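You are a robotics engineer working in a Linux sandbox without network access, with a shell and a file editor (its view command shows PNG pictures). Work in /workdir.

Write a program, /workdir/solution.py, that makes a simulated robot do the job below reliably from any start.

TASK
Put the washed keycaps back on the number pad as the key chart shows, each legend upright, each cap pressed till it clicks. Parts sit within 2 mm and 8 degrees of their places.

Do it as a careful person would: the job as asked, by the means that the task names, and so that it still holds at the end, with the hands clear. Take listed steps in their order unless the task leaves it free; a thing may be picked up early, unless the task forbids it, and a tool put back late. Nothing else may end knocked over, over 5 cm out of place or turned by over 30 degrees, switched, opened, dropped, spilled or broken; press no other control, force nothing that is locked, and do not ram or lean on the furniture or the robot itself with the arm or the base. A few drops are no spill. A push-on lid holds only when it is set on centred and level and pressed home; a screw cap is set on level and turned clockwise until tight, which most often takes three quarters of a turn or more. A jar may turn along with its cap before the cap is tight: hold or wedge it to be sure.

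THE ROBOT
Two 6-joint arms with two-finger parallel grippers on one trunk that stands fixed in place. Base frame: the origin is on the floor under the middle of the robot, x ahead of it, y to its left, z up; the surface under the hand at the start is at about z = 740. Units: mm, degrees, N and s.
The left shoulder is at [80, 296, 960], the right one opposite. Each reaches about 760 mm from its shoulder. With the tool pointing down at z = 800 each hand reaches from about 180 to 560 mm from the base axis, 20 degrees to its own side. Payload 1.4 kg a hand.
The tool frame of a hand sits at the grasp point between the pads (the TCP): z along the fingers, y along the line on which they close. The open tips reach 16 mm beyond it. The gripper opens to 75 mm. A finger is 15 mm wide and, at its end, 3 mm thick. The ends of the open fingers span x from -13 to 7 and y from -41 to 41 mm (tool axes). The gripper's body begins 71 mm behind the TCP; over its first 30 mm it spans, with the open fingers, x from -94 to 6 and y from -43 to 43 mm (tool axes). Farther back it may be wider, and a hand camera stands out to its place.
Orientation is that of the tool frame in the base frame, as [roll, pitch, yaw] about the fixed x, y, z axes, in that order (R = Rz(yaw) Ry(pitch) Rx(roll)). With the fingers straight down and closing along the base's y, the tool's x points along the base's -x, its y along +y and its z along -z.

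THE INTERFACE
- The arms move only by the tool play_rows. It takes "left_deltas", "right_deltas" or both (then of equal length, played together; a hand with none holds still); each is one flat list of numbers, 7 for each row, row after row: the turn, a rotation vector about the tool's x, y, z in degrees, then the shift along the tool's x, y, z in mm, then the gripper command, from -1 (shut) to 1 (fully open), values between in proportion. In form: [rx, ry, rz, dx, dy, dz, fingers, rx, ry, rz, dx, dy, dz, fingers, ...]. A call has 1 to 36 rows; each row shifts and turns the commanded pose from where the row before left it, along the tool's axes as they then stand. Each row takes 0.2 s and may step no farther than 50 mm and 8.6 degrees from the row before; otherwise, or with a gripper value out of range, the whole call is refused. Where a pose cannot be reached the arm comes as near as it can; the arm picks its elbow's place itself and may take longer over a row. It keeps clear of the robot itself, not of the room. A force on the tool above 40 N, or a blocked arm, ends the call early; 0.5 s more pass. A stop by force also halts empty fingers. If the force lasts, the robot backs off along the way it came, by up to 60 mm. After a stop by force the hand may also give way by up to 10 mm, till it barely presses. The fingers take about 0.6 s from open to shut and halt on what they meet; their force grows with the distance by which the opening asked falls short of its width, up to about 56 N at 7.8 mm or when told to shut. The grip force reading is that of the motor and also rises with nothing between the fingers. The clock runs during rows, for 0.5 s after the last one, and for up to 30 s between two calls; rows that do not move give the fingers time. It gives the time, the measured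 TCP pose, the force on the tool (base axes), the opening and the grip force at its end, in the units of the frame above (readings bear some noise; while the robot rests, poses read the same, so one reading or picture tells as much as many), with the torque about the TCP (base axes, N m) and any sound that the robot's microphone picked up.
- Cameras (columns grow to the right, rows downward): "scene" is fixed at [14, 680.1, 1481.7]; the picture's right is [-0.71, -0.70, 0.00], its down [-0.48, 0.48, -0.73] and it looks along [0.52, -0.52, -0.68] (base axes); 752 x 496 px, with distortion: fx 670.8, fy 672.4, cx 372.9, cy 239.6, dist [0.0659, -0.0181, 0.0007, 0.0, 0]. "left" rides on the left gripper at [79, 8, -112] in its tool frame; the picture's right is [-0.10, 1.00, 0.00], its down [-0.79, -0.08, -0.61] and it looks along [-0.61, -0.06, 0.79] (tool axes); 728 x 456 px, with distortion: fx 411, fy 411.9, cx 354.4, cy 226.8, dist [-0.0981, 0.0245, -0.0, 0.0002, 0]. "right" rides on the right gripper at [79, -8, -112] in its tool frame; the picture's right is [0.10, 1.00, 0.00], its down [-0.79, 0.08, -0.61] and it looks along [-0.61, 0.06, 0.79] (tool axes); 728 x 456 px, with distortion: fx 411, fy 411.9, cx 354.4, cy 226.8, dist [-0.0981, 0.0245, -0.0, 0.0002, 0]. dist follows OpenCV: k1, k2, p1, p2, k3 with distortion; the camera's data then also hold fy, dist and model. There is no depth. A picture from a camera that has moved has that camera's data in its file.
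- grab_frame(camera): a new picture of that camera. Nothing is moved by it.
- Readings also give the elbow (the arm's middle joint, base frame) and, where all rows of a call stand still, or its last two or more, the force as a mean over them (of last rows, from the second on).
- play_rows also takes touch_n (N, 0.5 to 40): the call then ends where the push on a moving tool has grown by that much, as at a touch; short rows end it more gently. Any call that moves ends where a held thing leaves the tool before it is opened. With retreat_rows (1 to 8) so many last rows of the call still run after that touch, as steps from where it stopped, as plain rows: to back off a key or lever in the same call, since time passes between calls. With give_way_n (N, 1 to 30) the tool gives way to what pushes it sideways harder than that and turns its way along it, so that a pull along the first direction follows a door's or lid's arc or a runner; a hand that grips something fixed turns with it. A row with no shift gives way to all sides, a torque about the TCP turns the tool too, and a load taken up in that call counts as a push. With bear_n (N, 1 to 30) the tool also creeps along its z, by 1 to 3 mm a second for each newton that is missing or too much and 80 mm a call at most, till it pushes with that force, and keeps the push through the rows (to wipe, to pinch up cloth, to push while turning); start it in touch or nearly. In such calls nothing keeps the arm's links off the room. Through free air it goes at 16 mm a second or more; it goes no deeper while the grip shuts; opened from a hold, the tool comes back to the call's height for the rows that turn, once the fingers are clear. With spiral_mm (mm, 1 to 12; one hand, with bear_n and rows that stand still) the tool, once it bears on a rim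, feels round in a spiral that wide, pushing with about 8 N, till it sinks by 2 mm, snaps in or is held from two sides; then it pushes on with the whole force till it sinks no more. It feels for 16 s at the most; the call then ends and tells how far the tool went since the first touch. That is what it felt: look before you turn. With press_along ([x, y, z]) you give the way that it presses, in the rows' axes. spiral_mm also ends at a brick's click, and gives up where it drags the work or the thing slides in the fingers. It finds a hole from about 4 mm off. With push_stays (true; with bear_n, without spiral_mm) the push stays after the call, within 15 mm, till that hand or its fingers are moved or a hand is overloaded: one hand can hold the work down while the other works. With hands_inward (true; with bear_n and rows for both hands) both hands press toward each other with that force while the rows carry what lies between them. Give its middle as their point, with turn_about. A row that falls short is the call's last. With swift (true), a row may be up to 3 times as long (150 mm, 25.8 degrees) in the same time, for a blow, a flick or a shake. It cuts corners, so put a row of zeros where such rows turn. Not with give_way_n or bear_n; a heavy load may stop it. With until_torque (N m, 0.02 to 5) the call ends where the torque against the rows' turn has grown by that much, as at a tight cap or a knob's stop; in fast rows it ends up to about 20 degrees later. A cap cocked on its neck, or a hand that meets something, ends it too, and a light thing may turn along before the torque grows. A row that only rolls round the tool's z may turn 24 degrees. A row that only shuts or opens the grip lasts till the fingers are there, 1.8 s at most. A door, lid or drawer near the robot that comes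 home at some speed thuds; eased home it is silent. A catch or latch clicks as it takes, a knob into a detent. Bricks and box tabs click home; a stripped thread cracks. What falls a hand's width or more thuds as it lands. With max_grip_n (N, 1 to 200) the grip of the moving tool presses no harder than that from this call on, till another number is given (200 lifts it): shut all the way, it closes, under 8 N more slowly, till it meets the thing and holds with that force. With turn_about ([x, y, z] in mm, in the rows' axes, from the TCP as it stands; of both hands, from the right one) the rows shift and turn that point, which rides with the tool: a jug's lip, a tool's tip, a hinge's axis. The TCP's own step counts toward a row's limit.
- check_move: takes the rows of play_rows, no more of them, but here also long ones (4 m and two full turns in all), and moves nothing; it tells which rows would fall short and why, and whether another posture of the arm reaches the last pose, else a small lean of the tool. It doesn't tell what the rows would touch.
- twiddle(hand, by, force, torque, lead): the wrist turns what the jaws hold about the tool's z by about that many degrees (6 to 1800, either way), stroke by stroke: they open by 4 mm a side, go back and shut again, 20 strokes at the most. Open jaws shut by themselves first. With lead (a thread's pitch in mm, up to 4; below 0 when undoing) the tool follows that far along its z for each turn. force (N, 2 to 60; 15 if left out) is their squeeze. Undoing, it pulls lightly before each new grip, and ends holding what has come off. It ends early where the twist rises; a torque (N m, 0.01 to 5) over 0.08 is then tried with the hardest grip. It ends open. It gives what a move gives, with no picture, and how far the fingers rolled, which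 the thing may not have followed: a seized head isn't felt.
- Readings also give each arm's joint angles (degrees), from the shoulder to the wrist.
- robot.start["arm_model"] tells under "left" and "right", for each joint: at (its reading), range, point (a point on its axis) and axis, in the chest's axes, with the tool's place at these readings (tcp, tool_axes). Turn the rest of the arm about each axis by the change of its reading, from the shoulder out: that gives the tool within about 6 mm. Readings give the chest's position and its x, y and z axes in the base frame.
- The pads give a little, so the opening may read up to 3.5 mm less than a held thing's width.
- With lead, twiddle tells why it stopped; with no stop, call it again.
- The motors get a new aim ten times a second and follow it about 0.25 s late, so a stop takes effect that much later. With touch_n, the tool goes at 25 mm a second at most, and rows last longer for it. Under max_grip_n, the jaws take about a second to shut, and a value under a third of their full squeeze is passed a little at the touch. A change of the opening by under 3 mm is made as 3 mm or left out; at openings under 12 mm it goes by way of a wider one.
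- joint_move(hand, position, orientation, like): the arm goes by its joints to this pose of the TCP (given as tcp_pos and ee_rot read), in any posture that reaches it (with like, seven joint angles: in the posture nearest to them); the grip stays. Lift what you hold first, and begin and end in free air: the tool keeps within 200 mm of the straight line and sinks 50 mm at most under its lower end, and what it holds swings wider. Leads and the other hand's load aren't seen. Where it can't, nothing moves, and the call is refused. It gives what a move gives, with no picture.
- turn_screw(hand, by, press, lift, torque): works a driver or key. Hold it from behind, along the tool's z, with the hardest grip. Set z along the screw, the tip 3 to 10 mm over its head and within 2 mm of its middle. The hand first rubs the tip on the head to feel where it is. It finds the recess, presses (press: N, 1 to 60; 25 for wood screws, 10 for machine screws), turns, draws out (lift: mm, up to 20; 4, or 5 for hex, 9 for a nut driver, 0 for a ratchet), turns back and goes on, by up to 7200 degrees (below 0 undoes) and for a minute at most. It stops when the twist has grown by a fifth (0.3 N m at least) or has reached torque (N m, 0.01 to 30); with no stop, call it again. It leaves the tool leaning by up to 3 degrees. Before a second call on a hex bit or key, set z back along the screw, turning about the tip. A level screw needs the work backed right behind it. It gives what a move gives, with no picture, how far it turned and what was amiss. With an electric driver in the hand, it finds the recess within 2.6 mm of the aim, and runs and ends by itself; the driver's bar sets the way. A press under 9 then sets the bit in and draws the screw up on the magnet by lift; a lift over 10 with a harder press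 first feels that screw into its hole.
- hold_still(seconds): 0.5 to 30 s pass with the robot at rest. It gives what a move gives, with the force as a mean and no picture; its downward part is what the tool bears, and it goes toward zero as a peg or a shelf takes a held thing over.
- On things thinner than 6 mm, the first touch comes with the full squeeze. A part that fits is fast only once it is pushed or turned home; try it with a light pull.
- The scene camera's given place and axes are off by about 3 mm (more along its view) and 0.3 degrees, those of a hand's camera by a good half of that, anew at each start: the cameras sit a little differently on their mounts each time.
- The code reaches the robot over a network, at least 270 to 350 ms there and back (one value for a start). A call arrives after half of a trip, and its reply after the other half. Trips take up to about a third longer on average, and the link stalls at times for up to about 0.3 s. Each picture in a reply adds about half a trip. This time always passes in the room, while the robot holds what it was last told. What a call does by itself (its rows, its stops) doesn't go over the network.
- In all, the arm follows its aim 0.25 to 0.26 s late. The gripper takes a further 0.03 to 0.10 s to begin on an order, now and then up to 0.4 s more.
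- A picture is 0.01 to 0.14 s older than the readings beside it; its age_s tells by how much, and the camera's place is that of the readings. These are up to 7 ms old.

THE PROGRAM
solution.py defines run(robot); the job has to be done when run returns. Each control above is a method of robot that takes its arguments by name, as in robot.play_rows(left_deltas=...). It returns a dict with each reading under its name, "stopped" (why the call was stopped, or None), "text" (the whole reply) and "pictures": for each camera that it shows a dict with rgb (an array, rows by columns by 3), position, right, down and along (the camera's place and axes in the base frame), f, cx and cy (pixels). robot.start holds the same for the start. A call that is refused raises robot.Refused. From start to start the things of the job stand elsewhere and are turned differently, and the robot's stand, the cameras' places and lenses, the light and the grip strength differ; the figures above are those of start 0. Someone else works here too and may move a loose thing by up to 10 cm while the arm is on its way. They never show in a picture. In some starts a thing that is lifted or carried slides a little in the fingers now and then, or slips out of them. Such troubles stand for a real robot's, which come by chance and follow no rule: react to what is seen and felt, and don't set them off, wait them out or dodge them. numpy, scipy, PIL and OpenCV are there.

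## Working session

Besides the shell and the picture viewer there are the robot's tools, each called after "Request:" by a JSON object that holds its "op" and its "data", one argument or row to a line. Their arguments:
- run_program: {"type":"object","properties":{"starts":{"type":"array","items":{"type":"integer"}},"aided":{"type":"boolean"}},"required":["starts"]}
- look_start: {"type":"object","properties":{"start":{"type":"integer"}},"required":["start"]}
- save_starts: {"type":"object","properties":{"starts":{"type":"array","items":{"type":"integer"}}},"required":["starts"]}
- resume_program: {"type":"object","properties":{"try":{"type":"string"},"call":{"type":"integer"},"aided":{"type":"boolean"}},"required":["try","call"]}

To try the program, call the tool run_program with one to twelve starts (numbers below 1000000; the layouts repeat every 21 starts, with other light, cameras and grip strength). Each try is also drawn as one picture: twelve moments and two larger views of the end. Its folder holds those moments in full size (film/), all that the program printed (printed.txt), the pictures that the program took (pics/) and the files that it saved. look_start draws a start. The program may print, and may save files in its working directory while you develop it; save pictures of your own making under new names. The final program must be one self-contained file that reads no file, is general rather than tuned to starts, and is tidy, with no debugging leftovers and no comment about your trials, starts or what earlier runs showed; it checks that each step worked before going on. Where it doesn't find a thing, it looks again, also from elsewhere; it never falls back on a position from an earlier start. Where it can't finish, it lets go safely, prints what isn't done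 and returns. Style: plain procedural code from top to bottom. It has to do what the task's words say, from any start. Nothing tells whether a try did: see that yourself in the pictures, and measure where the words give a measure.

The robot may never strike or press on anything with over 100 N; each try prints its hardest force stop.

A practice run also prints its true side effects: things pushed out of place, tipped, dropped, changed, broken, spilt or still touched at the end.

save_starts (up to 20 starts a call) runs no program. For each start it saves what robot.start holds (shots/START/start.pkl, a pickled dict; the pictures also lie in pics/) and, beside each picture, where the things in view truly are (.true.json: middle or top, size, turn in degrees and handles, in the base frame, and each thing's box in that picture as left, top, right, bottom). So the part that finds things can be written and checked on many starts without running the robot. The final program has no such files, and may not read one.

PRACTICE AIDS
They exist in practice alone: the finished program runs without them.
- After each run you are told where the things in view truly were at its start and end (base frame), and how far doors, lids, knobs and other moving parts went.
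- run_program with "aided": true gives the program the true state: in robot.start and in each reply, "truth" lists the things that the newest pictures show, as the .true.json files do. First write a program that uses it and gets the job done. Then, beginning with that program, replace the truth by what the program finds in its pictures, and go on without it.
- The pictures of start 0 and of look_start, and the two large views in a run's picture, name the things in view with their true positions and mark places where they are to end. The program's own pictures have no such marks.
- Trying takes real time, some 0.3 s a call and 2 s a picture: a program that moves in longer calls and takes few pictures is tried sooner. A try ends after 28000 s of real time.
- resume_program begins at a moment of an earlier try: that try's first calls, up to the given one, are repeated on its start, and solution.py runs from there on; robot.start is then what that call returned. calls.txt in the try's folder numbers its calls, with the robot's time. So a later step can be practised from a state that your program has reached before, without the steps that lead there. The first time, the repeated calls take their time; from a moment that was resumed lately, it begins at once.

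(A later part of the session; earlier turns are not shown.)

Request:
{"op": "run_program", "data": {
  "starts": [1,2,4,5,6,8],
  "aided": true
}}

```text
start 1: the program ran to its end; ended at 2189 s after 1049 calls; force stops 0; side effects: none; picture: runs/023_start1/film.png
truly, at the start (base frame, mm): num lock keycap middle [363.0, 133.0, 746.0], turned -89.0 degrees; slash keycap middle [438.0, 302.0, 746.0], turned -154.0 degrees; star keycap middle [357.0, 375.0, 746.0], turned 168.0 degrees; minus keycap middle [539.0, 288.0, 746.0], turned 176.0 degrees; digit seven keycap middle [336.0, 74.0, 746.0], turned 74.0 degrees; digit eight keycap middle [558.0, 226.0, 746.0], turned -171.0 degrees; digit nine keycap middle [594.0, -207.0, 746.0], turned -140.0 degrees; plus keycap middle [454.0, -62.0, 746.0], turned -145.0 degrees; digit four keycap middle [600.0, 226.0, 746.0], turned 144.0 degrees; digit five keycap middle [639.0, -176.0, 746.0], turned 5.0 degrees; digit six keycap middle [501.0, 267.0, 746.0], turned -131.0 degrees; digit one keycap middle [505.0, 223.0, 746.0], turned 155.0 degrees; digit two keycap middle [549.0, -28.0, 746.0], turned -17.0 degrees; digit three keycap middle [441.0, 10.0, 746.0], turned -59.0 degrees; enter keycap middle [514.0, 376.0, 746.0], turned -97.0 degrees; digit zero keycap middle [523.0, -145.0, 746.0], turned 168.0 degrees
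truly, at the end (base frame, mm): num lock keycap middle [565.0, 125.0, 770.0], turned -92.0 degrees; slash keycap middle [564.0, 106.0, 770.0], turned -91.0 degrees; star keycap middle [564.0, 87.0, 770.0], turned -92.0 degrees; minus keycap middle [563.0, 68.0, 770.0], turned -92.0 degrees; digit seven keycap middle [545.0, 125.0, 770.0], turned -92.0 degrees; digit eight keycap middle [545.0, 106.0, 770.0], turned -91.0 degrees; digit nine keycap middle [545.0, 87.0, 770.0], turned -93.0 degrees; plus keycap middle [535.0, 68.0, 770.0], turned -92.0 degrees; digit four keycap middle [526.0, 126.0, 770.0], turned -91.0 degrees; digit five keycap middle [526.0, 107.0, 770.0], turned -89.0 degrees; digit six keycap middle [526.0, 88.0, 770.0], turned -93.0 degrees; digit one keycap middle [507.0, 126.0, 770.0], turned -89.0 degrees; digit two keycap middle [507.0, 107.0, 771.0], turned -94.0 degrees; digit three keycap middle [507.0, 88.0, 770.0], turned -91.0 degrees; enter keycap middle [497.0, 69.0, 770.0], turned -92.0 degrees; digit zero keycap middle [488.0, 117.0, 770.0], turned 88.0 degrees
truly, parts that move: enter switch stem slides from 0 (shut) to 3 (open) mm: -0 at the start, -0 to -0 on the way, -0 at the end; minus switch stem slides from 0 (shut) to 3 (open) mm: -0 at the start, -0 to -0 on the way, -0 at the end; digit one switch stem slides from 0 (shut) to 3 (open) mm: -0 at the start, -0 to -0 on the way, -0 at the end; digit zero switch stem slides from 0 (shut) to 3 (open) mm: -0 at the start, -0 to -0 on the way, -0 at the end; decimal point switch stem slides from 0 (shut) to 3 (open) mm: -0 at the start, -0 to -0 on the way, -0 at the end

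start 2: the program ran to its end; ended at 1103 s after 449 calls; force stops 0; side effects: none; picture: runs/023_start2/film.png
truly, at the start (base frame, mm): num lock keycap middle [536.0, 195.0, 746.0], turned 56.0 degrees; star keycap middle [546.0, 400.0, 746.0], turned 71.0 degrees; minus keycap middle [541.0, -220.0, 746.0], turned -169.0 degrees; digit seven keycap middle [550.0, -75.0, 746.0], turned 68.0 degrees; digit eight keycap middle [511.0, 266.0, 746.0], turned 28.0 degrees; digit nine keycap middle [414.0, 71.0, 746.0], turned -154.0 degrees; plus keycap middle [658.0, -239.0, 746.0], turned 25.0 degrees; digit four keycap middle [379.0, 207.0, 746.0], turned 120.0 degrees; digit five keycap middle [462.0, -39.0, 746.0], turned 165.0 degrees; digit six keycap middle [596.0, -28.0, 746.0], turned -22.0 degrees; digit one keycap middle [361.0, 334.0, 746.0], turned -112.0 degrees; digit two keycap middle [550.0, 269.0, 746.0], turned 82.0 degrees; digit three keycap middle [500.0, -75.0, 746.0], turned -83.0 degrees; enter keycap middle [449.0, 152.0, 746.0], turned 53.0 degrees; digit zero keycap middle [481.0, -262.0, 746.0], turned -144.0 degrees; decimal point keycap middle [520.0, -114.0, 746.0], turned -97.0 degrees
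truly, at the end (base frame, mm): num lock keycap middle [230.0, 520.0, 770.0], turned -33.0 degrees; slash keycap middle [314.0, 488.0, 746.0], turned 108.0 degrees; star keycap middle [611.0, 23.0, 748.0], turned -62.0 degrees; minus keycap middle [279.0, 491.0, 770.0], turned -31.0 degrees; digit seven keycap middle [456.0, 28.0, 746.0], turned 179.0 degrees; digit eight keycap middle [498.0, 298.0, 746.0], turned 44.0 degrees; digit nine keycap middle [248.0, 498.0, 769.0], turned 32.0 degrees; plus keycap middle [264.0, 466.0, 770.0], turned -31.0 degrees; digit four keycap middle [379.0, 207.0, 746.0], turned 120.0 degrees; digit five keycap middle [462.0, -39.0, 746.0], turned 165.0 degrees; digit six keycap middle [596.0, -28.0, 746.0], turned -22.0 degrees; digit one keycap middle [361.0, 334.0, 746.0], turned -112.0 degrees; digit two keycap middle [550.0, 269.0, 746.0], turned 82.0 degrees; digit three keycap middle [500.0, -75.0, 746.0], turned -83.0 degrees; enter keycap middle [449.0, 152.0, 746.0], turned 53.0 degrees; digit zero keycap middle [481.0, -262.0, 746.0], turned -144.0 degrees
truly, parts that move: digit zero switch stem slides from 0 (shut) to 3 (open) mm: -0 at the start, -0 to -0 on the way, -0 at the end; decimal point switch stem slides from 0 (shut) to 3 (open) mm: -0 at the start, -0 to -0 on the way, -0 at the end; enter switch stem slides from 0 (shut) to 3 (open) mm: -0 at the start, -0 to -0 on the way, -0 at the end; plus switch stem slides from 0 (shut) to 3 (open) mm: -0 at the start, -0 to -0 on the way, -0 at the end; digit seven switch stem slides from 0 (shut) to 3 (open) mm: -0 at the start, -0 to -0 on the way, -0 at the end; star switch stem slides from 0 (shut) to 3 (open) mm: -0 at the start, -0 to 3.2 on the way, -0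 at the end; digit one switch stem slides from 0 (shut) to 3 (open) mm: -0 at the start, -0 to -0 on the way, -0 at the end; digit four switch stem slides from 0 (shut) to 3 (open) mm: -0 at the start, -0 to -0 on the way, -0 at the end

start 4: the program crashed; ended at 2423 s after 1100 calls; force stops 0; side effects: np k6 is still touched; picture: runs/023_start4/film.png
truly, at the start (base frame, mm): num lock keycap middle [687.0, 328.0, 746.0], turned 31.0 degrees; slash keycap middle [331.0, 266.0, 746.0], turned 158.0 degrees; star keycap middle [535.0, 205.0, 746.0], turned 114.0 degrees; minus keycap middle [372.0, -184.0, 746.0], turned -46.0 degrees; digit seven keycap middle [465.0, 153.0, 746.0], turned 126.0 degrees; digit eight keycap middle [421.0, 127.0, 746.0], turned 97.0 degrees; digit nine keycap middle [474.0, -54.0, 746.0], turned 41.0 degrees; plus keycap middle [318.0, -90.0, 746.0], turned 114.0 degrees; digit four keycap middle [310.0, 80.0, 746.0], turned 149.0 degrees; digit five keycap middle [475.0, -123.0, 746.0], turned 11.0 degrees; digit six keycap middle [515.0, 156.0, 746.0], turned 76.0 degrees; digit one keycap middle [346.0, 381.0, 746.0], turned -160.0 degrees; digit two keycap middle [478.0, -198.0, 746.0], turned 163.0 degrees; digit three keycap middle [523.0, -83.0, 746.0], turned -64.0 degrees; enter keycap middle [668.0, 255.0, 746.0], turned -56.0 degrees; digit zero keycap middle [575.0, -126.0, 746.0], turned 132.0 degrees
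truly, at the end (base frame, mm): num lock keycap middle [687.0, 328.0, 746.0], turned 31.0 degrees; slash keycap middle [562.0, 59.0, 770.0], turned 91.0 degrees; star keycap middle [539.0, -11.0, 748.0], turned 82.0 degrees; minus keycap middle [562.0, 21.0, 770.0], turned -90.0 degrees; digit seven keycap middle [306.0, 198.0, 748.0], turned -157.0 degrees; digit eight keycap middle [543.0, 59.0, 770.0], turned -90.0 degrees; digit nine keycap middle [543.0, 40.0, 771.0], turned -90.0 degrees; plus keycap middle [533.0, 21.0, 770.0], turned -90.0 degrees; digit five keycap middle [475.0, -123.0, 746.0], turned 11.0 degrees; digit six keycap middle [522.0, 42.0, 791.0], turned -92.0 degrees; digit one keycap middle [346.0, 381.0, 746.0], turned -160.0 degrees; digit two keycap middle [478.0, -198.0, 746.0], turned 163.0 degrees; digit three keycap middle [543.0, -180.0, 746.0], turned -43.0 degrees; enter keycap middle [668.0, 255.0, 746.0], turned -56.0 degrees; digit zero keycap middle [575.0, -126.0, 746.0], turned 132.0 degrees; decimal point keycap middle [379.0, -97.0, 746.0], turned -151.0 degrees
Traceback (most recent call last):
  File "solution.py", line 1500, in run
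    work()
    ~~~~^^
  File "solution.py", line 1428, in work
    seat_cap(hand)
    ~~~~~~~~^^^^^^
  File "solution.py", line 1368, in seat_cap
    look(hand)
    ~~~~^^^^^^
  File "solution.py", line 927, in look
    picture = snapshot(hand)
  File "solution.py", line 603, in snapshot
    reply = S.robot.grab_frame(camera=hand)
  File "solution.py", line 1449, in call
    if self.n > MAX_CALLS: raise RuntimeError('too many calls')
                           ^^^^^^^^^^^^^^^^^^^^^^^^^^^^^^^^^^^^
RuntimeError: too many calls

start 5: the program crashed; ended at 2374 s after 1100 calls; force stops 0; side effects: np enter is still touched; picture: runs/023_start5/film.png
truly, at the start (base frame, mm): num lock keycap middle [584.0, 174.0, 746.0], turned 19.0 degrees; slash keycap middle [514.0, 139.0, 746.0], turned 59.0 degrees; star keycap middle [312.0, 193.0, 746.0], turned 50.0 degrees; minus keycap middle [422.0, 153.0, 746.0], turned 9.0 degrees; digit seven keycap middle [492.0, -179.0, 746.0], turned -24.0 degrees; digit eight keycap middle [456.0, -49.0, 746.0], turned -100.0 degrees; digit nine keycap middle [291.0, 90.0, 746.0], turned -49.0 degrees; plus keycap middle [519.0, -232.0, 746.0], turned -72.0 degrees; digit four keycap middle [409.0, 30.0, 746.0], turned 26.0 degrees; digit five keycap middle [600.0, -146.0, 746.0], turned -112.0 degrees; digit six keycap middle [604.0, 329.0, 746.0], turned -138.0 degrees; digit one keycap middle [343.0, 18.0, 746.0], turned 139.0 degrees; digit two keycap middle [548.0, 236.0, 746.0], turned 85.0 degrees; digit three keycap middle [417.0, -73.0, 746.0], turned 93.0 degrees; enter keycap middle [574.0, 412.0, 746.0], turned -123.0 degrees; digit zero keycap middle [608.0, -61.0, 746.0], turned 61.0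 degrees
truly, at the end (base frame, mm): num lock keycap middle [563.0, 76.0, 770.0], turned -91.0 degrees; slash keycap middle [563.0, 57.0, 770.0], turned 88.0 degrees; star keycap middle [563.0, 38.0, 770.0], turned -89.0 degrees; minus keycap middle [562.0, 19.0, 770.0], turned -91.0 degrees; digit seven keycap middle [544.0, 77.0, 770.0], turned -89.0 degrees; digit eight keycap middle [544.0, 58.0, 770.0], turned -91.0 degrees; digit nine keycap middle [291.0, 90.0, 746.0], turned -49.0 degrees; plus keycap middle [534.0, 20.0, 770.0], turned -91.0 degrees; digit four keycap middle [525.0, 77.0, 770.0], turned -93.0 degrees; digit five keycap middle [525.0, 58.0, 770.0], turned -89.0 degrees; digit six keycap middle [524.0, 39.0, 770.0], turned -92.0 degrees; digit one keycap middle [343.0, 18.0, 746.0], turned 139.0 degrees; digit two keycap middle [548.0, 236.0, 746.0], turned 85.0 degrees; digit three keycap middle [417.0, -73.0, 746.0], turned 93.0 degrees; enter keycap middle [496.0, 20.0, 768.0], turned -92.0 degrees; digit zero keycap middle [608.0, -61.0, 746.0], turned 61.0 degrees
truly, parts that move: decimal point switch stem slides from 0 (shut) to 3 (open) mm: -0 at the start, -0 to -0 on the way, -0 at the end; enter switch stem slides from 0 (shut) to 3 (open) mm: -0 at the start, -0 to -0 on the way, -0 at the end; digit zero switch stem slides from 0 (shut) to 3 (open) mm: -0 at the start, -0 to -0 on the way, -0 at the end
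Traceback (most recent call last):
  File "solution.py", line 1500, in run
    work()
    ~~~~^^
  File "solution.py", line 1428, in work
    seat_cap(hand)
    ~~~~~~~~^^^^^^
  File "solution.py", line 1376, in seat_cap
    if press_home(hand, above(0)):
       ~~~~~~~~~~^^^^^^^^^^^^^^^^
  File "solution.py", line 1350, in press_home
    off = off_seat(hand) if holding(hand) else None
          ~~~~~~~~^^^^^^
  File "solution.py", line 1337, in off_seat
    look(hand)
    ~~~~^^^^^^
  File "solution.py", line 927, in look
    picture = snapshot(hand)
  File "solution.py", line 603, in snapshot
    reply = S.robot.grab_frame(camera=hand)
  File "solution.py", line 1449, in call
    if self.n > MAX_CALLS: raise RuntimeError('too many calls')
                           ^^^^^^^^^^^^^^^^^^^^^^^^^^^^^^^^^^^^
RuntimeError: too many calls

start 6: the program crashed; ended at 2442 s after 1100 calls; force stops 0; side effects: np dot is still touched; picture: runs/023_start6/film.png
truly, at the start (base frame, mm): num lock keycap middle [541.0, 316.0, 746.0], turned 179.0 degrees; slash keycap middle [593.0, 336.0, 746.0], turned -170.0 degrees; star keycap middle [351.0, 299.0, 746.0], turned -167.0 degrees; minus keycap middle [404.0, 18.0, 746.0], turned 98.0 degrees; digit seven keycap middle [590.0, -125.0, 746.0], turned 124.0 degrees; digit eight keycap middle [474.0, 73.0, 746.0], turned -91.0 degrees; digit nine keycap middle [369.0, 244.0, 746.0], turned 56.0 degrees; plus keycap middle [491.0, -147.0, 746.0], turned 133.0 degrees; digit four keycap middle [401.0, 100.0, 746.0], turned 151.0 degrees; digit five keycap middle [502.0, -45.0, 746.0], turned -121.0 degrees; digit six keycap middle [625.0, 62.0, 746.0], turned -61.0 degrees; digit one keycap middle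 [611.0, -14.0, 746.0], turned -50.0 degrees; digit two keycap middle [420.0, 316.0, 746.0], turned 18.0 degrees; digit three keycap middle [421.0, 204.0, 746.0], turned 99.0 degrees; enter keycap middle [500.0, 492.0, 746.0], turned 50.0 degrees; digit zero keycap middle [552.0, 27.0, 746.0], turned -13.0 degrees
truly, at the end (base frame, mm): enter keycap middle [495.0, 119.0, 770.0], turned -89.0 degrees; digit zero keycap middle [552.0, 27.0, 746.0], turned -13.0 degrees; decimal point keycap middle [483.0, 2.0, 747.0], turned -127.0 degrees; number pad middle [530.0, 148.0, 750.0], turned -90.0 degrees; new fan middle [234.0, -535.0, 747.0], turned -78.0 degrees; scrap tray middle [361.0, -525.0, 751.0], turned -90.0 degrees; mini computer middle [279.0, -700.0, 772.0], turned -90.0 degrees; key chart middle [756.0, 150.0, 873.0], turned -89.0 degrees; broken fan middle [419.0, -700.0, 747.0], turned -90.0 degrees; leaflet middle [588.0, -700.0, 873.0], turned -90.0 degrees; fan screw middle [334.0, -845.0, 759.0], turned -90.0 degrees; yellow cross screwdriver middle [237.0, -860.0, 755.0], turned -60.0 degrees
Traceback (most recent call last):
  File "solution.py", line 1500, in run
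    work()
    ~~~~^^
  File "solution.py", line 1426, in work
    hand = pick(cap)
  File "solution.py", line 1283, in pick
    see_held(hand, snapshot(hand), cap)
                   ~~~~~~~~^^^^^^
  File "solution.py", line 603, in snapshot
    reply = S.robot.grab_frame(camera=hand)
  File "solution.py", line 1449, in call
    if self.n > MAX_CALLS: raise RuntimeError('too many calls')
                           ^^^^^^^^^^^^^^^^^^^^^^^^^^^^^^^^^^^^
RuntimeError: too many calls

start 8: the program crashed; ended at 2401 s after 1100 calls; force stops 1, the hardest at 44 N; side effects: none; picture: runs/023_start8/film.png
truly, at the start (base frame, mm): num lock keycap middle [582.0, -72.0, 746.0], turned -148.0 degrees; slash keycap middle [428.0, 114.0, 746.0], turned 33.0 degrees; star keycap middle [457.0, 258.0, 746.0], turned -153.0 degrees; minus keycap middle [529.0, -158.0, 746.0], turned 118.0 degrees; digit seven keycap middle [436.0, 63.0, 746.0], turned 81.0 degrees; digit eight keycap middle [625.0, 409.0, 746.0], turned -60.0 degrees; digit nine keycap middle [336.0, 161.0, 746.0], turned 138.0 degrees; plus keycap middle [427.0, -183.0, 746.0], turned -168.0 degrees; digit four keycap middle [365.0, 313.0, 746.0], turned 148.0 degrees; digit five keycap middle [500.0, -43.0, 746.0], turned 135.0 degrees; digit six keycap middle [523.0, 304.0, 746.0], turned 13.0 degrees; digit one keycap middle [422.0, 431.0, 746.0], turned 28.0 degrees; digit two keycap middle [324.0, 77.0, 746.0], turned -38.0 degrees; digit three keycap middle [634.0, 246.0, 746.0], turned 29.0 degrees; enter keycap middle [526.0, 358.0, 746.0], turned 116.0 degrees; digit zero keycap middle [622.0, -6.0, 746.0], turned 81.0 degrees
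truly, at the end (base frame, mm): num lock keycap middle [560.0, 178.0, 770.0], turned -92.0 degrees; digit seven keycap middle [423.0, 60.0, 746.0], turned -179.0 degrees; digit eight keycap middle [423.0, 152.0, 746.0], turned -112.0 degrees; digit nine keycap middle [482.0, 240.0, 746.0], turned -89.0 degrees; plus keycap middle [531.0, 121.0, 770.0], turned -89.0 degrees; digit four keycap middle [390.0, 300.0, 746.0], turned -131.0 degrees; digit five keycap middle [483.0, 2.0, 746.0], turned -168.0 degrees; digit six keycap middle [482.0, 59.0, 746.0], turned -113.0 degrees; digit one keycap middle [422.0, 431.0, 746.0], turned 28.0 degrees; digit three keycap middle [634.0, 246.0, 746.0], turned 29.0 degrees; enter keycap middle [482.0, 299.0, 746.0], turned -131.0 degrees; digit one switch stem middle [503.0, 178.0, 765.0], slid to -0.0 (shut 0.0, open 3.0); digit zero switch stem middle [484.0, 169.0, 765.0], slid to -0.0 (shut 0.0, open 3.0); digit two switch stem middle [503.0, 159.0, 765.0], slid to -0.0 (shut 0.0, open 3.0); digit five switch stem middle [522.0, 159.0, 765.0], slid to -0.0 (shut 0.0, open 3.0); number pad middle [528.0, 149.0, 750.0], turned -90.0 degrees
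truly, parts that move: enter switch stem slides from 0 (shut) to 3 (open) mm: -0 at the start, -0 to -0 on the way, -0 at the end; digit zero switch stem slides from 0 (shut) to 3 (open) mm: -0 at the start, -0 to -0 on the way, -0 at the end; digit four switch stem slides from 0 (shut) to 3 (open) mm: -0 at the start, -0 to -0 on the way, -0 at the end; decimal point switch stem slides from 0 (shut) to 3 (open) mm: -0 at the start, -0 to -0 on the way, -0 at the end; digit two switch stem slides from 0 (shut) to 3 (open) mm: -0 at the start, -0 to -0 on the way, -0 at the end; digit one switch stem slides from 0 (shut) to 3 (open) mm: -0 at the start, -0 to -0 on the way, -0 at the end; plus switch stem slides from 0 (shut) to 3 (open) mm: -0 at the start, -0 to -0 on the way, -0 at the end; digit five switch stem slides from 0 (shut) to 3 (open) mm: -0 at the start, -0 to -0 on the way, -0 at the end
Traceback (most recent call last):
  File "solution.py", line 1500, in run
    work()
    ~~~~^^
  File "solution.py", line 1426, in work
    hand = pick(cap)
  File "solution.py", line 1267, in pick
    reach(hand, shift(0, 0, lift) @ cap.T @ grasp.grip, 9, (1.5, 1.5, 0.7))
    ~~~~~^^^^^^^^^^^^^^^^^^^^^^^^^^^^^^^^^^^^^^^^^^^^^^^^^^^^^^^^^^^^^^^^^^
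  File "solution.py", line 561, in reach
    settle(hand, goal if error(goal) < 0.75 else joints_for(hand, T), height)
    ~~~~~~^^^^^^^^^^^^^^^^^^^^^^^^^^^^^^^^^^^^^^^^^^^^^^^^^^^^^^^^^^^^^^^^^^^
  File "solution.py", line 538, in settle
    play(hand, start + [top + (q - top) * part for part in (0, 0, 0.35, 0.65, 0.87, 1)])
    ~~~~^^^^^^^^^^^^^^^^^^^^^^^^^^^^^^^^^^^^^^^^^^^^^^^^^^^^^^^^^^^^^^^^^^^^^^^^^^^^^^^^
  File "solution.py", line 500, in play
    send(hand, aims + aims[-1:] + path[-1:])
    ~~~~^^^^^^^^^^^^^^^^^^^^^^^^^^^^^^^^^^^^
  File "solution.py", line 473, in send
    take_reading(S.robot.play_rows(**{hand + "_deltas": np.ravel(rows[first:first + 36]).tolist()}, **options))
                 ~~~~~~~~~~~~~~~~~^^^^^^^^^^^^^^^^^^^^^^^^^^^^^^^^^^^^^^^^^^^^^^^^^^^^^^^^^^^^^^^^^^^^^^^^^^^^
  File "solution.py", line 1449, in call
    if self.n > MAX_CALLS: raise RuntimeError('too many calls')
                           ^^^^^^^^^^^^^^^^^^^^^^^^^^^^^^^^^^^^
RuntimeError: too many calls
```

```bash
cd /workdir; for s in 1 2 4 5 6 8; do f=runs/023_start$s/out.txt; echo "start $s: CAP $(grep -c '^CAP' $f) seated $(grep -c SEATED\ [^\$] $f) NOT $(grep -c 'NOT SEATED' $f) grips $(grep -c GRIP $f) atcap $(grep -c 'at cap' $f) setdown $(grep -c 'set down' $f) dropped $(grep -c DROPPED $f) refit $(grep -c REFIT $f) lose $(grep -c LOSE $f) reach $(grep -c ' reach' $f) miss $(grep -c ' miss' $f) offseat $(grep -c 'off seat' $f) expl $(grep -c EXPLORE $f)"; grep checkpoint $f | tail -1 | cut -c1-250; done; grep -v "^   #\|miss\|reach\|went\|   pad\|checkpoint\|held" runs/023_start2/out.txt | cut -c1-150 | head -130
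```

```text
start 1: CAP 33 seated 15 NOT 7 grips 73 atcap 87 setdown 16 dropped 1 refit 59 lose 2 reach 335 miss 189 offseat 47 expl 77
checkpoint 986 wall 2268 cpu 96 {'joint_move': array([15.  , 16.34]), 'play_rows': array([ 655.  , 1688.37]), 'grab_frame': array([316.  , 470.55])}
start 2: CAP 12 seated 4 NOT 3 grips 10 atcap 12 setdown 4 dropped 2 refit 1 lose 4 reach 97 miss 63 offseat 19 expl 103
checkpoint 379 wall 1251 cpu 65 {'joint_move': array([ 7. , 11.8]), 'play_rows': array([247.  , 980.01]), 'grab_frame': array([125.  , 195.57])}
start 4: CAP 26 seated 4 NOT 12 grips 36 atcap 87 setdown 10 dropped 3 refit 28 lose 4 reach 601 miss 481 offseat 36 expl 100
checkpoint 1078 wall 2228 cpu 103 {'joint_move': array([17.  , 15.32]), 'play_rows': array([ 802.  , 1750.12]), 'grab_frame': array([259.  , 361.73])}
start 5: CAP 28 seated 10 NOT 3 grips 20 atcap 81 setdown 6 dropped 1 refit 6 lose 6 reach 610 miss 550 offseat 32 expl 73
checkpoint 1081 wall 2155 cpu 102 {'joint_move': array([17.  , 15.26]), 'play_rows': array([ 821.  , 1687.34]), 'grab_frame': array([243.  , 351.42])}
start 6: CAP 43 seated 13 NOT 3 grips 54 atcap 80 setdown 16 dropped 2 refit 35 lose 11 reach 406 miss 300 offseat 33 expl 134
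checkpoint 1094 wall 2497 cpu 117 {'joint_move': array([17.  , 19.23]), 'play_rows': array([ 754.  , 1884.76]), 'grab_frame': array([323.  , 479.12])}
start 8: CAP 66 seated 3 NOT 3 grips 36 atcap 60 setdown 19 dropped 2 refit 30 lose 18 reach 344 miss 246 offseat 13 expl 387
checkpoint 1097 wall 2413 cpu 154 {'joint_move': array([18.  , 21.04]), 'play_rows': array([ 724.  , 1753.36]), 'grab_frame': array([355.  , 486.86])}
      search 0.86 468 [ -3.83   0.55  -0.29 518.23  39.19 745.22]
EXPLORE right [ 325.09 -182.22  867.83] worth 243 caps 13
EXPLORE right [ 542.94 -232.34  871.1 ] worth 234 caps 13
EXPLORE right [ 463.82 -243.46  869.39] worth 141 caps 15
EXPLORE left [338.93 379.75 867.83] worth 128 caps 16
EXPLORE left [542.94 367.66 871.1 ] worth 235 caps 16
CAP - time 48 [([541.0, -220.0, 746.0], -169.0, 0, [740.0, 752.0])]
  hover - right 270 36 cost 2.8 [ 538.37 -220.71] yaw 11
  at cap [-0.48  0.07 10.17] twist -0.4 lift -0.2
  GRIP h 10.2 excess -0.1 23.0
  off seat [-0.27 -0.08 -0.08  2.44  0.04 18.08] F [-8.1, -5.8, -0.5] [([564.0, 22.0, 789.0], -89.0, 1, [782.0, 795.0])]
  off seat [-0.78  0.86 -0.19 -1.47 -2.28 14.35] F [-3.3, -2.8, 0.2] [([560.0, 19.0, 785.0], -89.0, 1, [778.0, 791.0])]
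  off seat [-0.08  0.49  0.02  0.36  0.65 15.15] F [4.1, 3.5, 0.5] [([562.0, 22.0, 786.0], -89.0, 0, [779.0, 792.0])]
  off seat [-0.55  0.86 -0.09  0.07  0.19 -2.17] F [-4.8, -4.6, 4.8] [([561.0, 22.0, 768.0], -89.0, 1, [762.0, 775.0])]
  clicked at 45
  SEATED - True (0.98033965, array([0.25, 0.  ])) [([561.0, 21.0, 770.0], -89.0, 0, [764.0, 776.0])]
CAP * time 104 [([546.0, 400.0, 746.0], 71.0, 0, [740.0, 752.0])]
  hover * left 0 20 cost 6.0 [547.39 403.11] yaw 71
  at cap [ 0.62 -0.5   8.39] twist -0.0 lift 0.3
  GRIP h 8.4 excess 0.8 20.9
  set down * left [480. 210.] yaw -60
CAP * time 147 [([479.0, 211.0, 746.0], -60.0, 0, [740.0, 752.0])]
  hover * left 90 28 cost 0.5 [480. 210.] yaw -60
  at cap [ 0.2  -1.52 10.75] twist -0.1 lift -0.4
  GRIP h 10.8 excess -0.1 22.1
  off seat [ 0.6  -0.11  0.1   0.71  0.39 15.64] F [4.7, -3.3, 1.2] [([560.0, 41.0, 787.0], -86.0, 1, [780.0, 793.0])]
  off seat [ 0.91  0.21  0.16  1.64  0.07 -2.65] F [-3.1, 1.6, 3.9] [([561.0, 40.0, 768.0], -86.0, 2, [762.0, 775.0])]
   DROPPED * [([577.0, 36.0, 764.0], -85.0, 102, [754.0, 774.0])]
   LOSE * [596.9   39.14 759.37]
  NOT SEATED
  no cap or grasp for * [ 811.27 -534.78]
EXPLORE left [505.53 101.48 871.1 ] worth 498 caps 16
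  no cap or grasp for * [ 811.27 -534.78]
EXPLORE left [515.6   97.   871.25] worth 235 caps 16
  no cap or grasp for * [ 811.27 -534.78]
EXPLORE left [539.39 162.36 871.25] worth 116 caps 16
  no cap or grasp for * [ 811.27 -534.78]
EXPLORE left [463.82 356.54 869.39] worth 127 caps 16
  no cap or grasp for * [ 811.27 -534.78]
EXPLORE left [338.93 219.85 867.83] worth 90 caps 16
  no cap or grasp for * [ 811.27 -534.78]
EXPLORE left [558.71 299.8  871.25] worth 78 caps 16
  no cap or grasp for * [ 811.27 -534.78]
EXPLORE right [ 553.86 -230.81  871.25] worth 69 caps 16
  no cap or grasp for * [ 811.27 -534.78]
EXPLORE right [ 347.34 -259.83  867.83] worth 86 caps 16
  no cap or grasp for * [ 811.27 -534.78]
EXPLORE right [515.6  -97.4  871.25] worth 68 caps 16
  no cap or grasp for * [ 811.27 -534.78]
EXPLORE right [ 539.39 -162.76  871.25] worth 39 caps 16
  no cap or grasp for * [ 811.27 -534.78]
EXPLORE right [ 451.99 -187.83  869.39] worth 33 caps 16
  no cap or grasp for * [ 811.27 -534.78]
EXPLORE left [325.09 417.78 867.83] worth 32 caps 16
  no cap or grasp for * [ 811.27 -534.78]
EXPLORE left [432.54 465.62 869.39] worth 47 caps 16
  no cap or grasp for * [ 811.27 -534.78]
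EXPLORE left [539.39 437.24 871.25] worth 45 caps 16
  no cap or grasp for * [ 811.27 -534.78]
EXPLORE left [553.86 369.19 871.25] worth 28 caps 16
  no cap or grasp for * [ 811.27 -534.78]
EXPLORE left [558.71 299.8  871.25] worth 22 caps 16
  no cap or grasp for * [ 811.27 -534.78]
EXPLORE left [325.09 181.82 867.83] worth 26 caps 16
  no cap or grasp for * [ 811.27 -534.78]
EXPLORE left [372.4   37.75 869.39] worth 22 caps 16
  no cap or grasp for * [ 811.27 -534.78]
EXPLORE right [ 338.93 -380.15  867.83] worth 18 caps 16
  no cap or grasp for * [685.39 -87.3 ]
EXPLORE right [ 558.71 -300.2   871.25] worth 27 caps 17
  no cap or grasp for * [685.39 -87.3 ]
EXPLORE right [ 547.68 -300.2   871.1 ] worth 17 caps 17
  no cap or grasp for * [685.39 -87.3 ]
EXPLORE right [ 553.86 -230.81  871.25] worth 15 caps 17
  no cap or grasp for * [685.39 -87.3 ]
EXPLORE right [ 553.86 -230.81  871.25] worth 10 caps 17
CAP / time 299 []
  hover / left 0 36 cost 1.0 [620.2  383.26] yaw 8
  at cap [0.28 0.59 9.32] twist 0.5 lift 0.1
  GRIP h 9.3 excess 0.2 21.1
  off seat [ 1.3  -0.28  0.43  0.15  1.79 14.52] F [-5.7, 4.0, -0.6] [([561.0, 61.0, 785.0], 90.0, 2, [778.0, 791.0])]
  off seat [ 1.01 -0.16  0.24 -0.12  0.73 14.48] F [-2.1, 1.7, -0.9] [([561.0, 60.0, 785.0], 90.0, 1, [778.0, 791.0])]
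  off seat [ 1.22  0.21  0.24  0.18  0.08 -2.07] F [-9.1, 5.3, 4.9] [([561.0, 59.0, 768.0], 90.0, 1, [762.0, 775.0])]
  clicked at 45
  SEATED / True (0.9851466, array([0.25, 0.  ])) [([561.0, 59.0, 770.0], 90.0, 0, [764.0, 776.0])]
  no cap or grasp for * [685.39 -87.3 ]
EXPLORE left [553.86 230.41 871.25] worth 16 caps 16
  no cap or grasp for * [685.39 -87.3 ]
EXPLORE left [451.99 412.17 869.39] worth 14 caps 16
  no cap or grasp for * [685.39 -87.3 ]
EXPLORE left [558.71 299.8  871.25] worth 12 caps 16
  no cap or grasp for * [685.39 -87.3 ]
EXPLORE left [558.71 299.8  871.25] worth 9 caps 16
CAP Num time 360 [([536.0, 195.0, 746.0], 56.0, 0, [740.0, 752.0])]
  hover Num left 0 20 cost 5.4 [535.97 194.46] yaw 56
  at cap [-0.8  -0.29  8.13] twist -0.2 lift -0.2
  GRIP h 8.1 excess 0.8 20.5
  set down Num left [480. 210.] yaw -60
  no cap or grasp for * [685.39 -87.3 ]
EXPLORE left [528.79 165.4  871.1 ] worth 10 caps 16
CAP Num time 399 [([481.0, 209.0, 746.0], -61.0, 0, [740.0, 752.0])]
  hover Num left 90 28 cost 0.4 [480. 210.] yaw -60
  at cap [-0.8  -1.16 10.16] twist -0.5 lift -0.0
  GRIP h 10.2 excess -0.1 22.0
  off seat [ 0.19 -0.07  0.06  0.22 -0.07 15.75] F [0.1, 1.1, 0.5] [([561.0, 78.0, 786.0], -92.0, 1, [780.0, 793.0])]
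  off seat [ 0.48  0.49  0.12  0.15  0.11 -2.38] F [-7.8, 3.4, 4.3] [([562.0, 78.0, 768.0], -92.0, 1, [762.0, 775.0])]
  clicked at 45
  SEATED Num True (0.9263324, array([0.25, 0.  ])) [([562.0, 78.0, 770.0], -92.0, 0, [764.0, 776.0])]
  no cap or grasp for * [685.39 -87.3 ]
EXPLORE left [528.79 165.4  871.1 ] worth 10 caps 15
CAP + time 448 [([658.0, -239.0, 746.0], 25.0, 0, [740.0, 752.0])]
  hover + right 270 35 cost 8.7 [ 653.6 -240.6] yaw 116
  at cap [-0.07 -0.69 11.79] twist 0.9 lift -0.1
  at cap [-0.05  0.15  8.8 ] twist -0.0 lift 0.0
  GRIP h 8.8 excess 1.7 21.4
  set down + right [390. -60.] yaw 40
      REFIT 0.92 86 [ 0.9   0.95  1.09 -0.03 -1.57  3.44] tip [-0.02  1.5   5.04] True (0.95412546, array([ 0.  , -0.75]))
  no cap or grasp for * [685.39 -87.3 ]
EXPLORE right [372.4  -38.15 869.39] worth 11 caps 15
CAP + time 524 [([397.0, -58.0, 746.0], -50.0, 0, [740.0, 752.0])]
  hover + right 0 28 cost 0.5 [390. -60.] yaw 40
  at cap [ 0.5   0.2  10.05] twist 0.7 lift -0.3
  GRIP h 10.0 excess -0.1 21.8
  off seat [-0.87  1.51 -0.09  0.13  1.03 17.49] F [4.3, 3.8, 1.6] [([533.0, 22.0, 788.0], -91.0, 2, [781.0, 794.0])]
      SURPRISE True [ 0.35 -0.47  0.02  2.79  1.92  4.35]
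  off seat [-0.64  1.21 -0.08  3.74  4.07  8.18] F [-4.3, -3.4, 5.7] [([537.0, 25.0, 778.0], -91.0, 4, [771.0, 786.0])]
  NOT SEATED
  off seat [-0.2   0.18 -0.13  1.32  1.36 16.01] F [-7.6, -5.6, -0.3] [([535.0, 23.0, 786.0], -90.0, 6, [778.0, 794.0])]
  off seat [-0.55  1.2   0.39 -2.07  0.46 13.14] F [0.8, 0.4, -0.2] [([531.0, 22.0, 783.0], -90.0, 5, [775.0, 791.0])]
  off seat [-0.66  0.75  0.17 -0.2   0.07 13.56] F [-8.4, -6.8, -0.5] [([533.0, 21.0, 784.0], -90.0, 5, [776.0, 791.0])]
```

```bash
cd /workdir && grep -v "EXPLORE\|no cap or\|checkpoint\|held\|   pad" runs/023_start5/out.txt | awk '/^CAP 9/{c++} c==1' | head -70 | cut -c1-190
```

```text
CAP 9 time 431 [([291.0, 90.0, 746.0], -49.0, 0, [740.0, 752.0])]
  hover 9 left 0 28 cost 1.7 [290.95  88.94] yaw 40
   #199 t 439 r 30 rows p [297.4, -452.1, 954.7] aim-q [ 0.23  0.   -0.2   0.64 -0.13  0.23] F [2.3, -1.5, 2.1] w 16.7 0.0 
      went [ 0.57 -2.37 -1.37] [-0.23 -0.    0.2  -0.64  0.13 -0.23]
   #200 t 445 l 27 rows p [294.7, 85.3, 801.1] aim-q [ 1.84  0.03  0.37 -0.72  0.81  2.27] F [1.3, 0.9, 3.3] w 35.4 0.0 
      went [3.94 7.58 0.78] [-1.84 -0.03 -0.37  0.72 -0.81 -2.27]
      reach [  0.48   0.16   1.06   6.51   1.74 -43.55]
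   #202 t 446 l  8 rows p [294.8, 85.2, 800.6] aim-q [ 2.08  5.11  1.29 -5.51  0.44  4.62] F [1.6, 1.4, 3.3] w 35.4 0.1 
      miss [-2.08 -5.11 -1.29  5.51 -0.44 -4.62]
      reach [  0.42   0.16   1.01   6.49   1.63 -42.88]
   #203 t 448 l  8 rows p [294.8, 85.0, 800.6] aim-q [ 2.05  5.09  1.33 -5.54  0.44  4.6 ] F [0.8, 0.0, 3.1] w 35.4 0.1 
      miss [-2.05 -5.09 -1.33  5.54 -0.44 -4.6 ]
      reach [  0.42   0.16   1.01   6.4    1.54 -42.91]
   #204 t 449 l  8 rows p [294.6, 85.1, 800.5] aim-q [ 2.03  5.11  1.27 -5.51  0.44  4.59] F [1.5, 0.3, 1.9] w 35.4 0.1 
      miss [-2.03 -5.11 -1.27  5.51 -0.44 -4.59]
      reach [  0.42   0.16   1.01   6.34   1.68 -42.8 ]
   #205 t 450 l  8 rows p [294.5, 85.1, 800.4] aim-q [ 2.02  5.11  1.25 -5.5   0.45  4.57] F [0.5, 1.7, 2.6] w 35.4 0.0 
      miss [-2.02 -5.11 -1.25  5.5  -0.45 -4.57]
      reach [  0.42   0.16   1.01   6.28   1.73 -42.68]
   #206 t 451 l  8 rows p [294.4, 85.2, 800.3] aim-q [ 1.96  5.11  1.2  -5.47  0.35  4.52] F [0.6, 1.5, 3.2] w 35.4 0.0 
      miss [-1.96 -5.11 -1.2   5.47 -0.35 -4.52]
      reach [  0.42   0.13   1.01   6.29   1.83 -42.57]
   #207 t 452 l  8 rows p [294.3, 85.2, 800.2] aim-q [ 1.95  5.04  1.3  -5.61  0.35  4.44] F [1.9, 0.2, 2.7] w 35.4 0.1 
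      miss [-1.95 -5.04 -1.3   5.61 -0.35 -4.44]
      reach [  0.45   0.13   0.99   6.23   1.9  -42.49]
   #208 t 453 l  8 rows p [294.2, 85.3, 800.1] aim-q [ 1.94  5.08  1.21 -5.51  0.35  4.56] F [-0.1, 0.3, 3.6] w 35.4 0.0 
      miss [-1.94 -5.08 -1.21  5.51 -0.35 -4.56]
      reach [  0.45   0.13   1.04   6.22   1.99 -42.38]
   #209 t 454 l  8 rows p [294.1, 85.3, 800.1] aim-q [ 1.93  5.1   1.19 -5.52  0.36  4.55] F [1.1, 0.7, 2.6] w 35.4 0.1 
      miss [-1.93 -5.1  -1.19  5.52 -0.36 -4.55]
  at cap [ 9.13  3.94 38.64] twist -2.7 lift 0.3
      reach [  0.46   0.12   0.97   6.09   2.02 -41.31]
   #211 t 456 l  8 rows p [294.1, 85.3, 799.9] aim-q [ 1.89  4.87  1.26 -5.47  0.33  4.33] F [2.0, 0.8, 3.0] w 35.4 0.1 
      miss [-1.89 -4.87 -1.26  5.47 -0.33 -4.33]
      reach [  0.46   0.12   0.97   6.08   2.03 -41.06]
   #212 t 457 l  8 rows p [294.1, 85.3, 799.9] aim-q [ 1.89  4.88  1.25 -5.48  0.33  4.34] F [1.4, 1.8, 2.3] w 35.4 0.0 
      miss [-1.89 -4.88 -1.25  5.48 -0.33 -4.34]
      reach [  0.46   0.12   0.97   6.08   2.03 -41.08]
   #213 t 458 l  8 rows p [294.0, 85.3, 799.8] aim-q [ 1.87  4.8   1.35 -5.61  0.33  4.26] F [0.5, 0.8, 2.2] w 35.4 0.1 
      miss [-1.87 -4.8  -1.35  5.61 -0.33 -4.26]
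      reach [  0.49   0.12   0.95   6.02   2.1  -41.01]
   #214 t 459 l  8 rows p [293.9, 85.4, 799.7] aim-q [ 1.87  4.84  1.26 -5.51  0.34  4.38] F [0.6, 1.6, 2.2] w 35.4 0.0 
      miss [-1.87 -4.84 -1.26  5.51 -0.34 -4.38]
      reach [  0.48   0.12   1.     6.     2.19 -40.91]
   #215 t 460 l  8 rows p [293.8, 85.4, 799.7] aim-q [ 1.85  4.86  1.24 -5.52  0.34  4.37] F [0.7, 0.9, 3.4] w 35.4 0.0 
      miss [-1.85 -4.86 -1.24  5.52 -0.34 -4.37]
      reach [  0.48   0.13   1.     5.95   2.24 -40.94]
   #216 t 462 l  8 rows p [293.8, 85.4, 799.6] aim-q [ 1.85  4.85  1.23 -5.5   0.34  4.37] F [0.8, 0.3, 1.8] w 35.4 0.2 
      miss [-1.85 -4.85 -1.23  5.5  -0.34 -4.37]
      reach [  0.48   0.13   1.     5.94   2.25 -40.82]
   #217 t 462 l  8 rows p [293.7, 85.5, 799.5] aim-q [ 1.85  4.87  1.19 -5.47  0.34  4.37] F [0.7, 1.0, 2.1] w 35.4 0.2 
      miss [-1.85 -4.87 -1.19  5.47 -0.34 -4.37]
      reach [  0.48   0.13   1.     5.93   2.35 -40.71]
   #218 t 464 l  8 rows p [293.6, 85.5, 799.5] aim-q [ 1.84  4.88  1.17 -5.47  0.35  4.36] F [0.9, 1.0, 2.2] w 35.4 0.0 
      miss [-1.84 -4.88 -1.17  5.47 -0.35 -4.36]
  at cap [ 8.97  4.56 37.71] twist -2.8 lift 0.5
      reach [  0.48   0.12   1.01   6.1    2.45 -39.96]
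   #220 t 466 l  8 rows p [293.5, 85.9, 799.2] aim-q [ 1.91  4.76  1.09 -5.34  0.31  4.4 ] F [0.8, 0.7, 1.1] w 35.4 0.0 
      miss [-1.91 -4.76 -1.09  5.34 -0.31 -4.4 ]
      reach [  0.51   0.12   0.99   6.22   2.71 -39.58]
   #221 t 467 l  8 rows p [293.4, 85.9, 799.1] aim-q [ 1.89  4.77  1.07 -5.32  0.31  4.38] F [-0.1, 1.7, 1.9] w 35.4 0.0 
      miss [-1.89 -4.77 -1.07  5.32 -0.31 -4.38]
      reach [  0.51   0.12   0.99   6.16   2.76 -39.48]
   #222 t 468 l  8 rows p [293.4, 85.9, 799.0] aim-q [ 1.89  4.78  1.02 -5.23  0.32  4.5 ] F [0.8, 0.4, 2.8] w 35.4 0.0 
      miss [-1.89 -4.78 -1.02  5.23 -0.32 -4.5 ]
      reach [  0.51   0.12   1.04   6.15   2.76 -39.37]
   #223 t 469 l  8 rows p [293.3, 85.9, 799.0] aim-q [ 1.88  4.8   1.   -5.23  0.32  4.49] F [0.3, 1.3, 2.5] w 35.4 0.0 
      miss [-1.88 -4.8  -1.    5.23 -0.32 -4.49]
      reach [  0.51   0.12   1.04   6.09   2.81 -39.4 ]
   #224 t 470 l  8 rows p [293.2, 86.0, 798.9] aim-q [ 1.88  4.81  0.96 -5.2   0.32  4.49] F [0.1, 1.3, 2.2] w 35.4 0.1 
```

```bash
cd /workdir && grep -v "EXPLORE\|no cap or\|checkpoint" runs/023_start2/out.txt | awk '/^CAP \*/{c++} c==2' | head -40 | cut -c1-220
```

```text
CAP * time 147 [([479.0, 211.0, 746.0], -60.0, 0, [740.0, 752.0])]
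  hover * left 90 28 cost 0.5 [480. 210.] yaw -60
   #62 t 153 l 24 rows p [480.4, 209.9, 799.8] aim-q [ 0.11 -0.19  0.12  0.25 -0.02 -0.08] F [3.4, 0.0, -0.5] w 35.4 0.0 
      went [ 1.47  0.5  -0.56] [-0.11  0.19 -0.12 -0.25  0.02  0.08]
      reach [ -0.07  -0.07   0.51   1.96  -0.47 -46.82]
   #64 t 156 l  8 rows p [478.0, 209.0, 765.7] aim-q [ 0.09 -0.12 -0.19  0.39  0.27  0.15] F [-2.5, 1.0, -0.5] w 35.4 0.0 
      miss [-0.09  0.12  0.19 -0.39 -0.27 -0.15]
      reach [ 0.09  0.47  0.05 -0.08  0.01  2.09]
   #65 t 159 l  9 rows p [478.7, 208.6, 765.8] aim-q [-0.01 -0.24  0.01  0.33  0.07 -0.05] F [0.7, -0.4, -0.6] w 35.4 0.0 
      miss [ 0.01  0.24 -0.01 -0.33 -0.07  0.05]
      reach [ 0.02  0.43 -0.01  0.2  -0.5   1.97]
   #66 t 162 l  9 rows p [478.9, 208.5, 766.8] aim-q [-0.04 -0.09  0.01  0.25  0.03 -0.05] F [0.7, -0.5, -0.2] w 35.4 0.0 
      miss [ 0.04  0.09 -0.01 -0.25 -0.03  0.05]
      reach [ 0.02  0.4  -0.01  0.3  -0.63  0.54]
  at cap [ 0.2  -1.52 10.75] twist -0.1 lift -0.4
   #68 t 165 l  1 rows p [479.0, 208.8, 766.8] aim-q [ 0.   -0.1   0.04  0.23  0.01 -0.11] F [2.0, -1.0, 0.0] w 13.6 22.1 
  GRIP h 10.8 excess -0.1 22.1
      held (0.9335391, array([0.25, 0.  ])) w 13.6
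   #70 t 168 l  8 rows p [480.6, 208.3, 789.5] aim-q [-0.    0.07 -0.09  0.6   0.04  0.13] F [-0.5, -0.2, -0.1] w 13.6 21.9 
   #71 t 172 l 16 rows p [558.0, 39.9, 817.5] aim-q [ 0.08  0.04  0.31 -0.46  0.05 -0.06] F [-5.1, 4.1, -0.2] w 13.6 22.0 
      went [0.01 0.63 1.57] [-0.08 -0.04 -0.31  0.46 -0.05  0.06]
      held (0.9265217, array([ 0.  , -0.25])) w 13.6
      pad 0.89 799 shown 0.5 [-0.38 -0.11  0.22  1.94 -0.3   0.9 ]
      reach [ 0.13  0.05  0.05 -1.98  0.66 -4.42]
   #73 t 176 l  8 rows p [560.4, 39.2, 809.3] aim-q [-0.07  0.1  -0.11  0.2  -0.3  -0.1 ] F [4.7, -3.3, 1.2] w 13.6 22.4 
      miss [ 0.07 -0.1   0.11 -0.2   0.3   0.1 ]
      reach [ 0.18 -0.09 -0.1   0.73 -0.26 -0.33]
      held (0.9233902, array([ 0.  , -0.25])) w 13.6
      pad 0.90 942 shown 0.6 [-0.05 -0.15  0.09  0.09 -0.56 -0.08]
  off seat [ 0.6  -0.11  0.1   0.71  0.39 15.64] F [4.7, -3.3, 1.2] [([560.0, 41.0, 787.0], -86.0, 1, [780.0, 793.0])]
   #75 t 180 l 11 rows p [561.5, 38.9, 789.9] aim-q [ 0.04  2.   -0.04 -0.83  0.05  0.03] F [-3.1, 1.6, 3.9] w 13.6 22.2 
      held (0.9145457, array([-0.25, -0.25])) w 13.6
      pad 0.87 1055 shown 0.6 [-0.16  0.01 -0.04 -0.2   0.11 -1.05]
  off seat [ 0.91  0.21  0.16  1.64  0.07 -2.65] F [-3.1, 1.6, 3.9] [([561.0, 40.0, 768.0], -86.0, 2, [762.0, 775.0])]
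   #77 t 182 l  5 rows p [563.5, 39.5, 786.1] aim-q [ 0.05  4.88  3.12 -6.03 -0.23  0.39] F [-0.7, -1.7, 17.0] w 13.6 21.6 
   #78 t 185 l  5 rows p [599.5, 38.7, 762.5] aim-q [0. 0. 0. 0. 0. 0.] F [-0.8, 0.8, -0.2] w 0.0 41.3 ['stopped in row 5 (left hand): the held thing left the tool; the commanded pose is now the measured one']
   DROPPED * [([577.0, 36.0, 764.0], -85.0, 102, [754.0, 774.0])]
   LOSE * [596.9   39.14 759.37]
   #79 t 186 l  1 rows p [599.5, 39.1, 762.5] aim-q [ 0.01  0.01 -0.   -0.04 -0.09 -0.  ] F [-6.5, 3.1, -0.3] w 35.1 0.0 
  NOT SEATED
```

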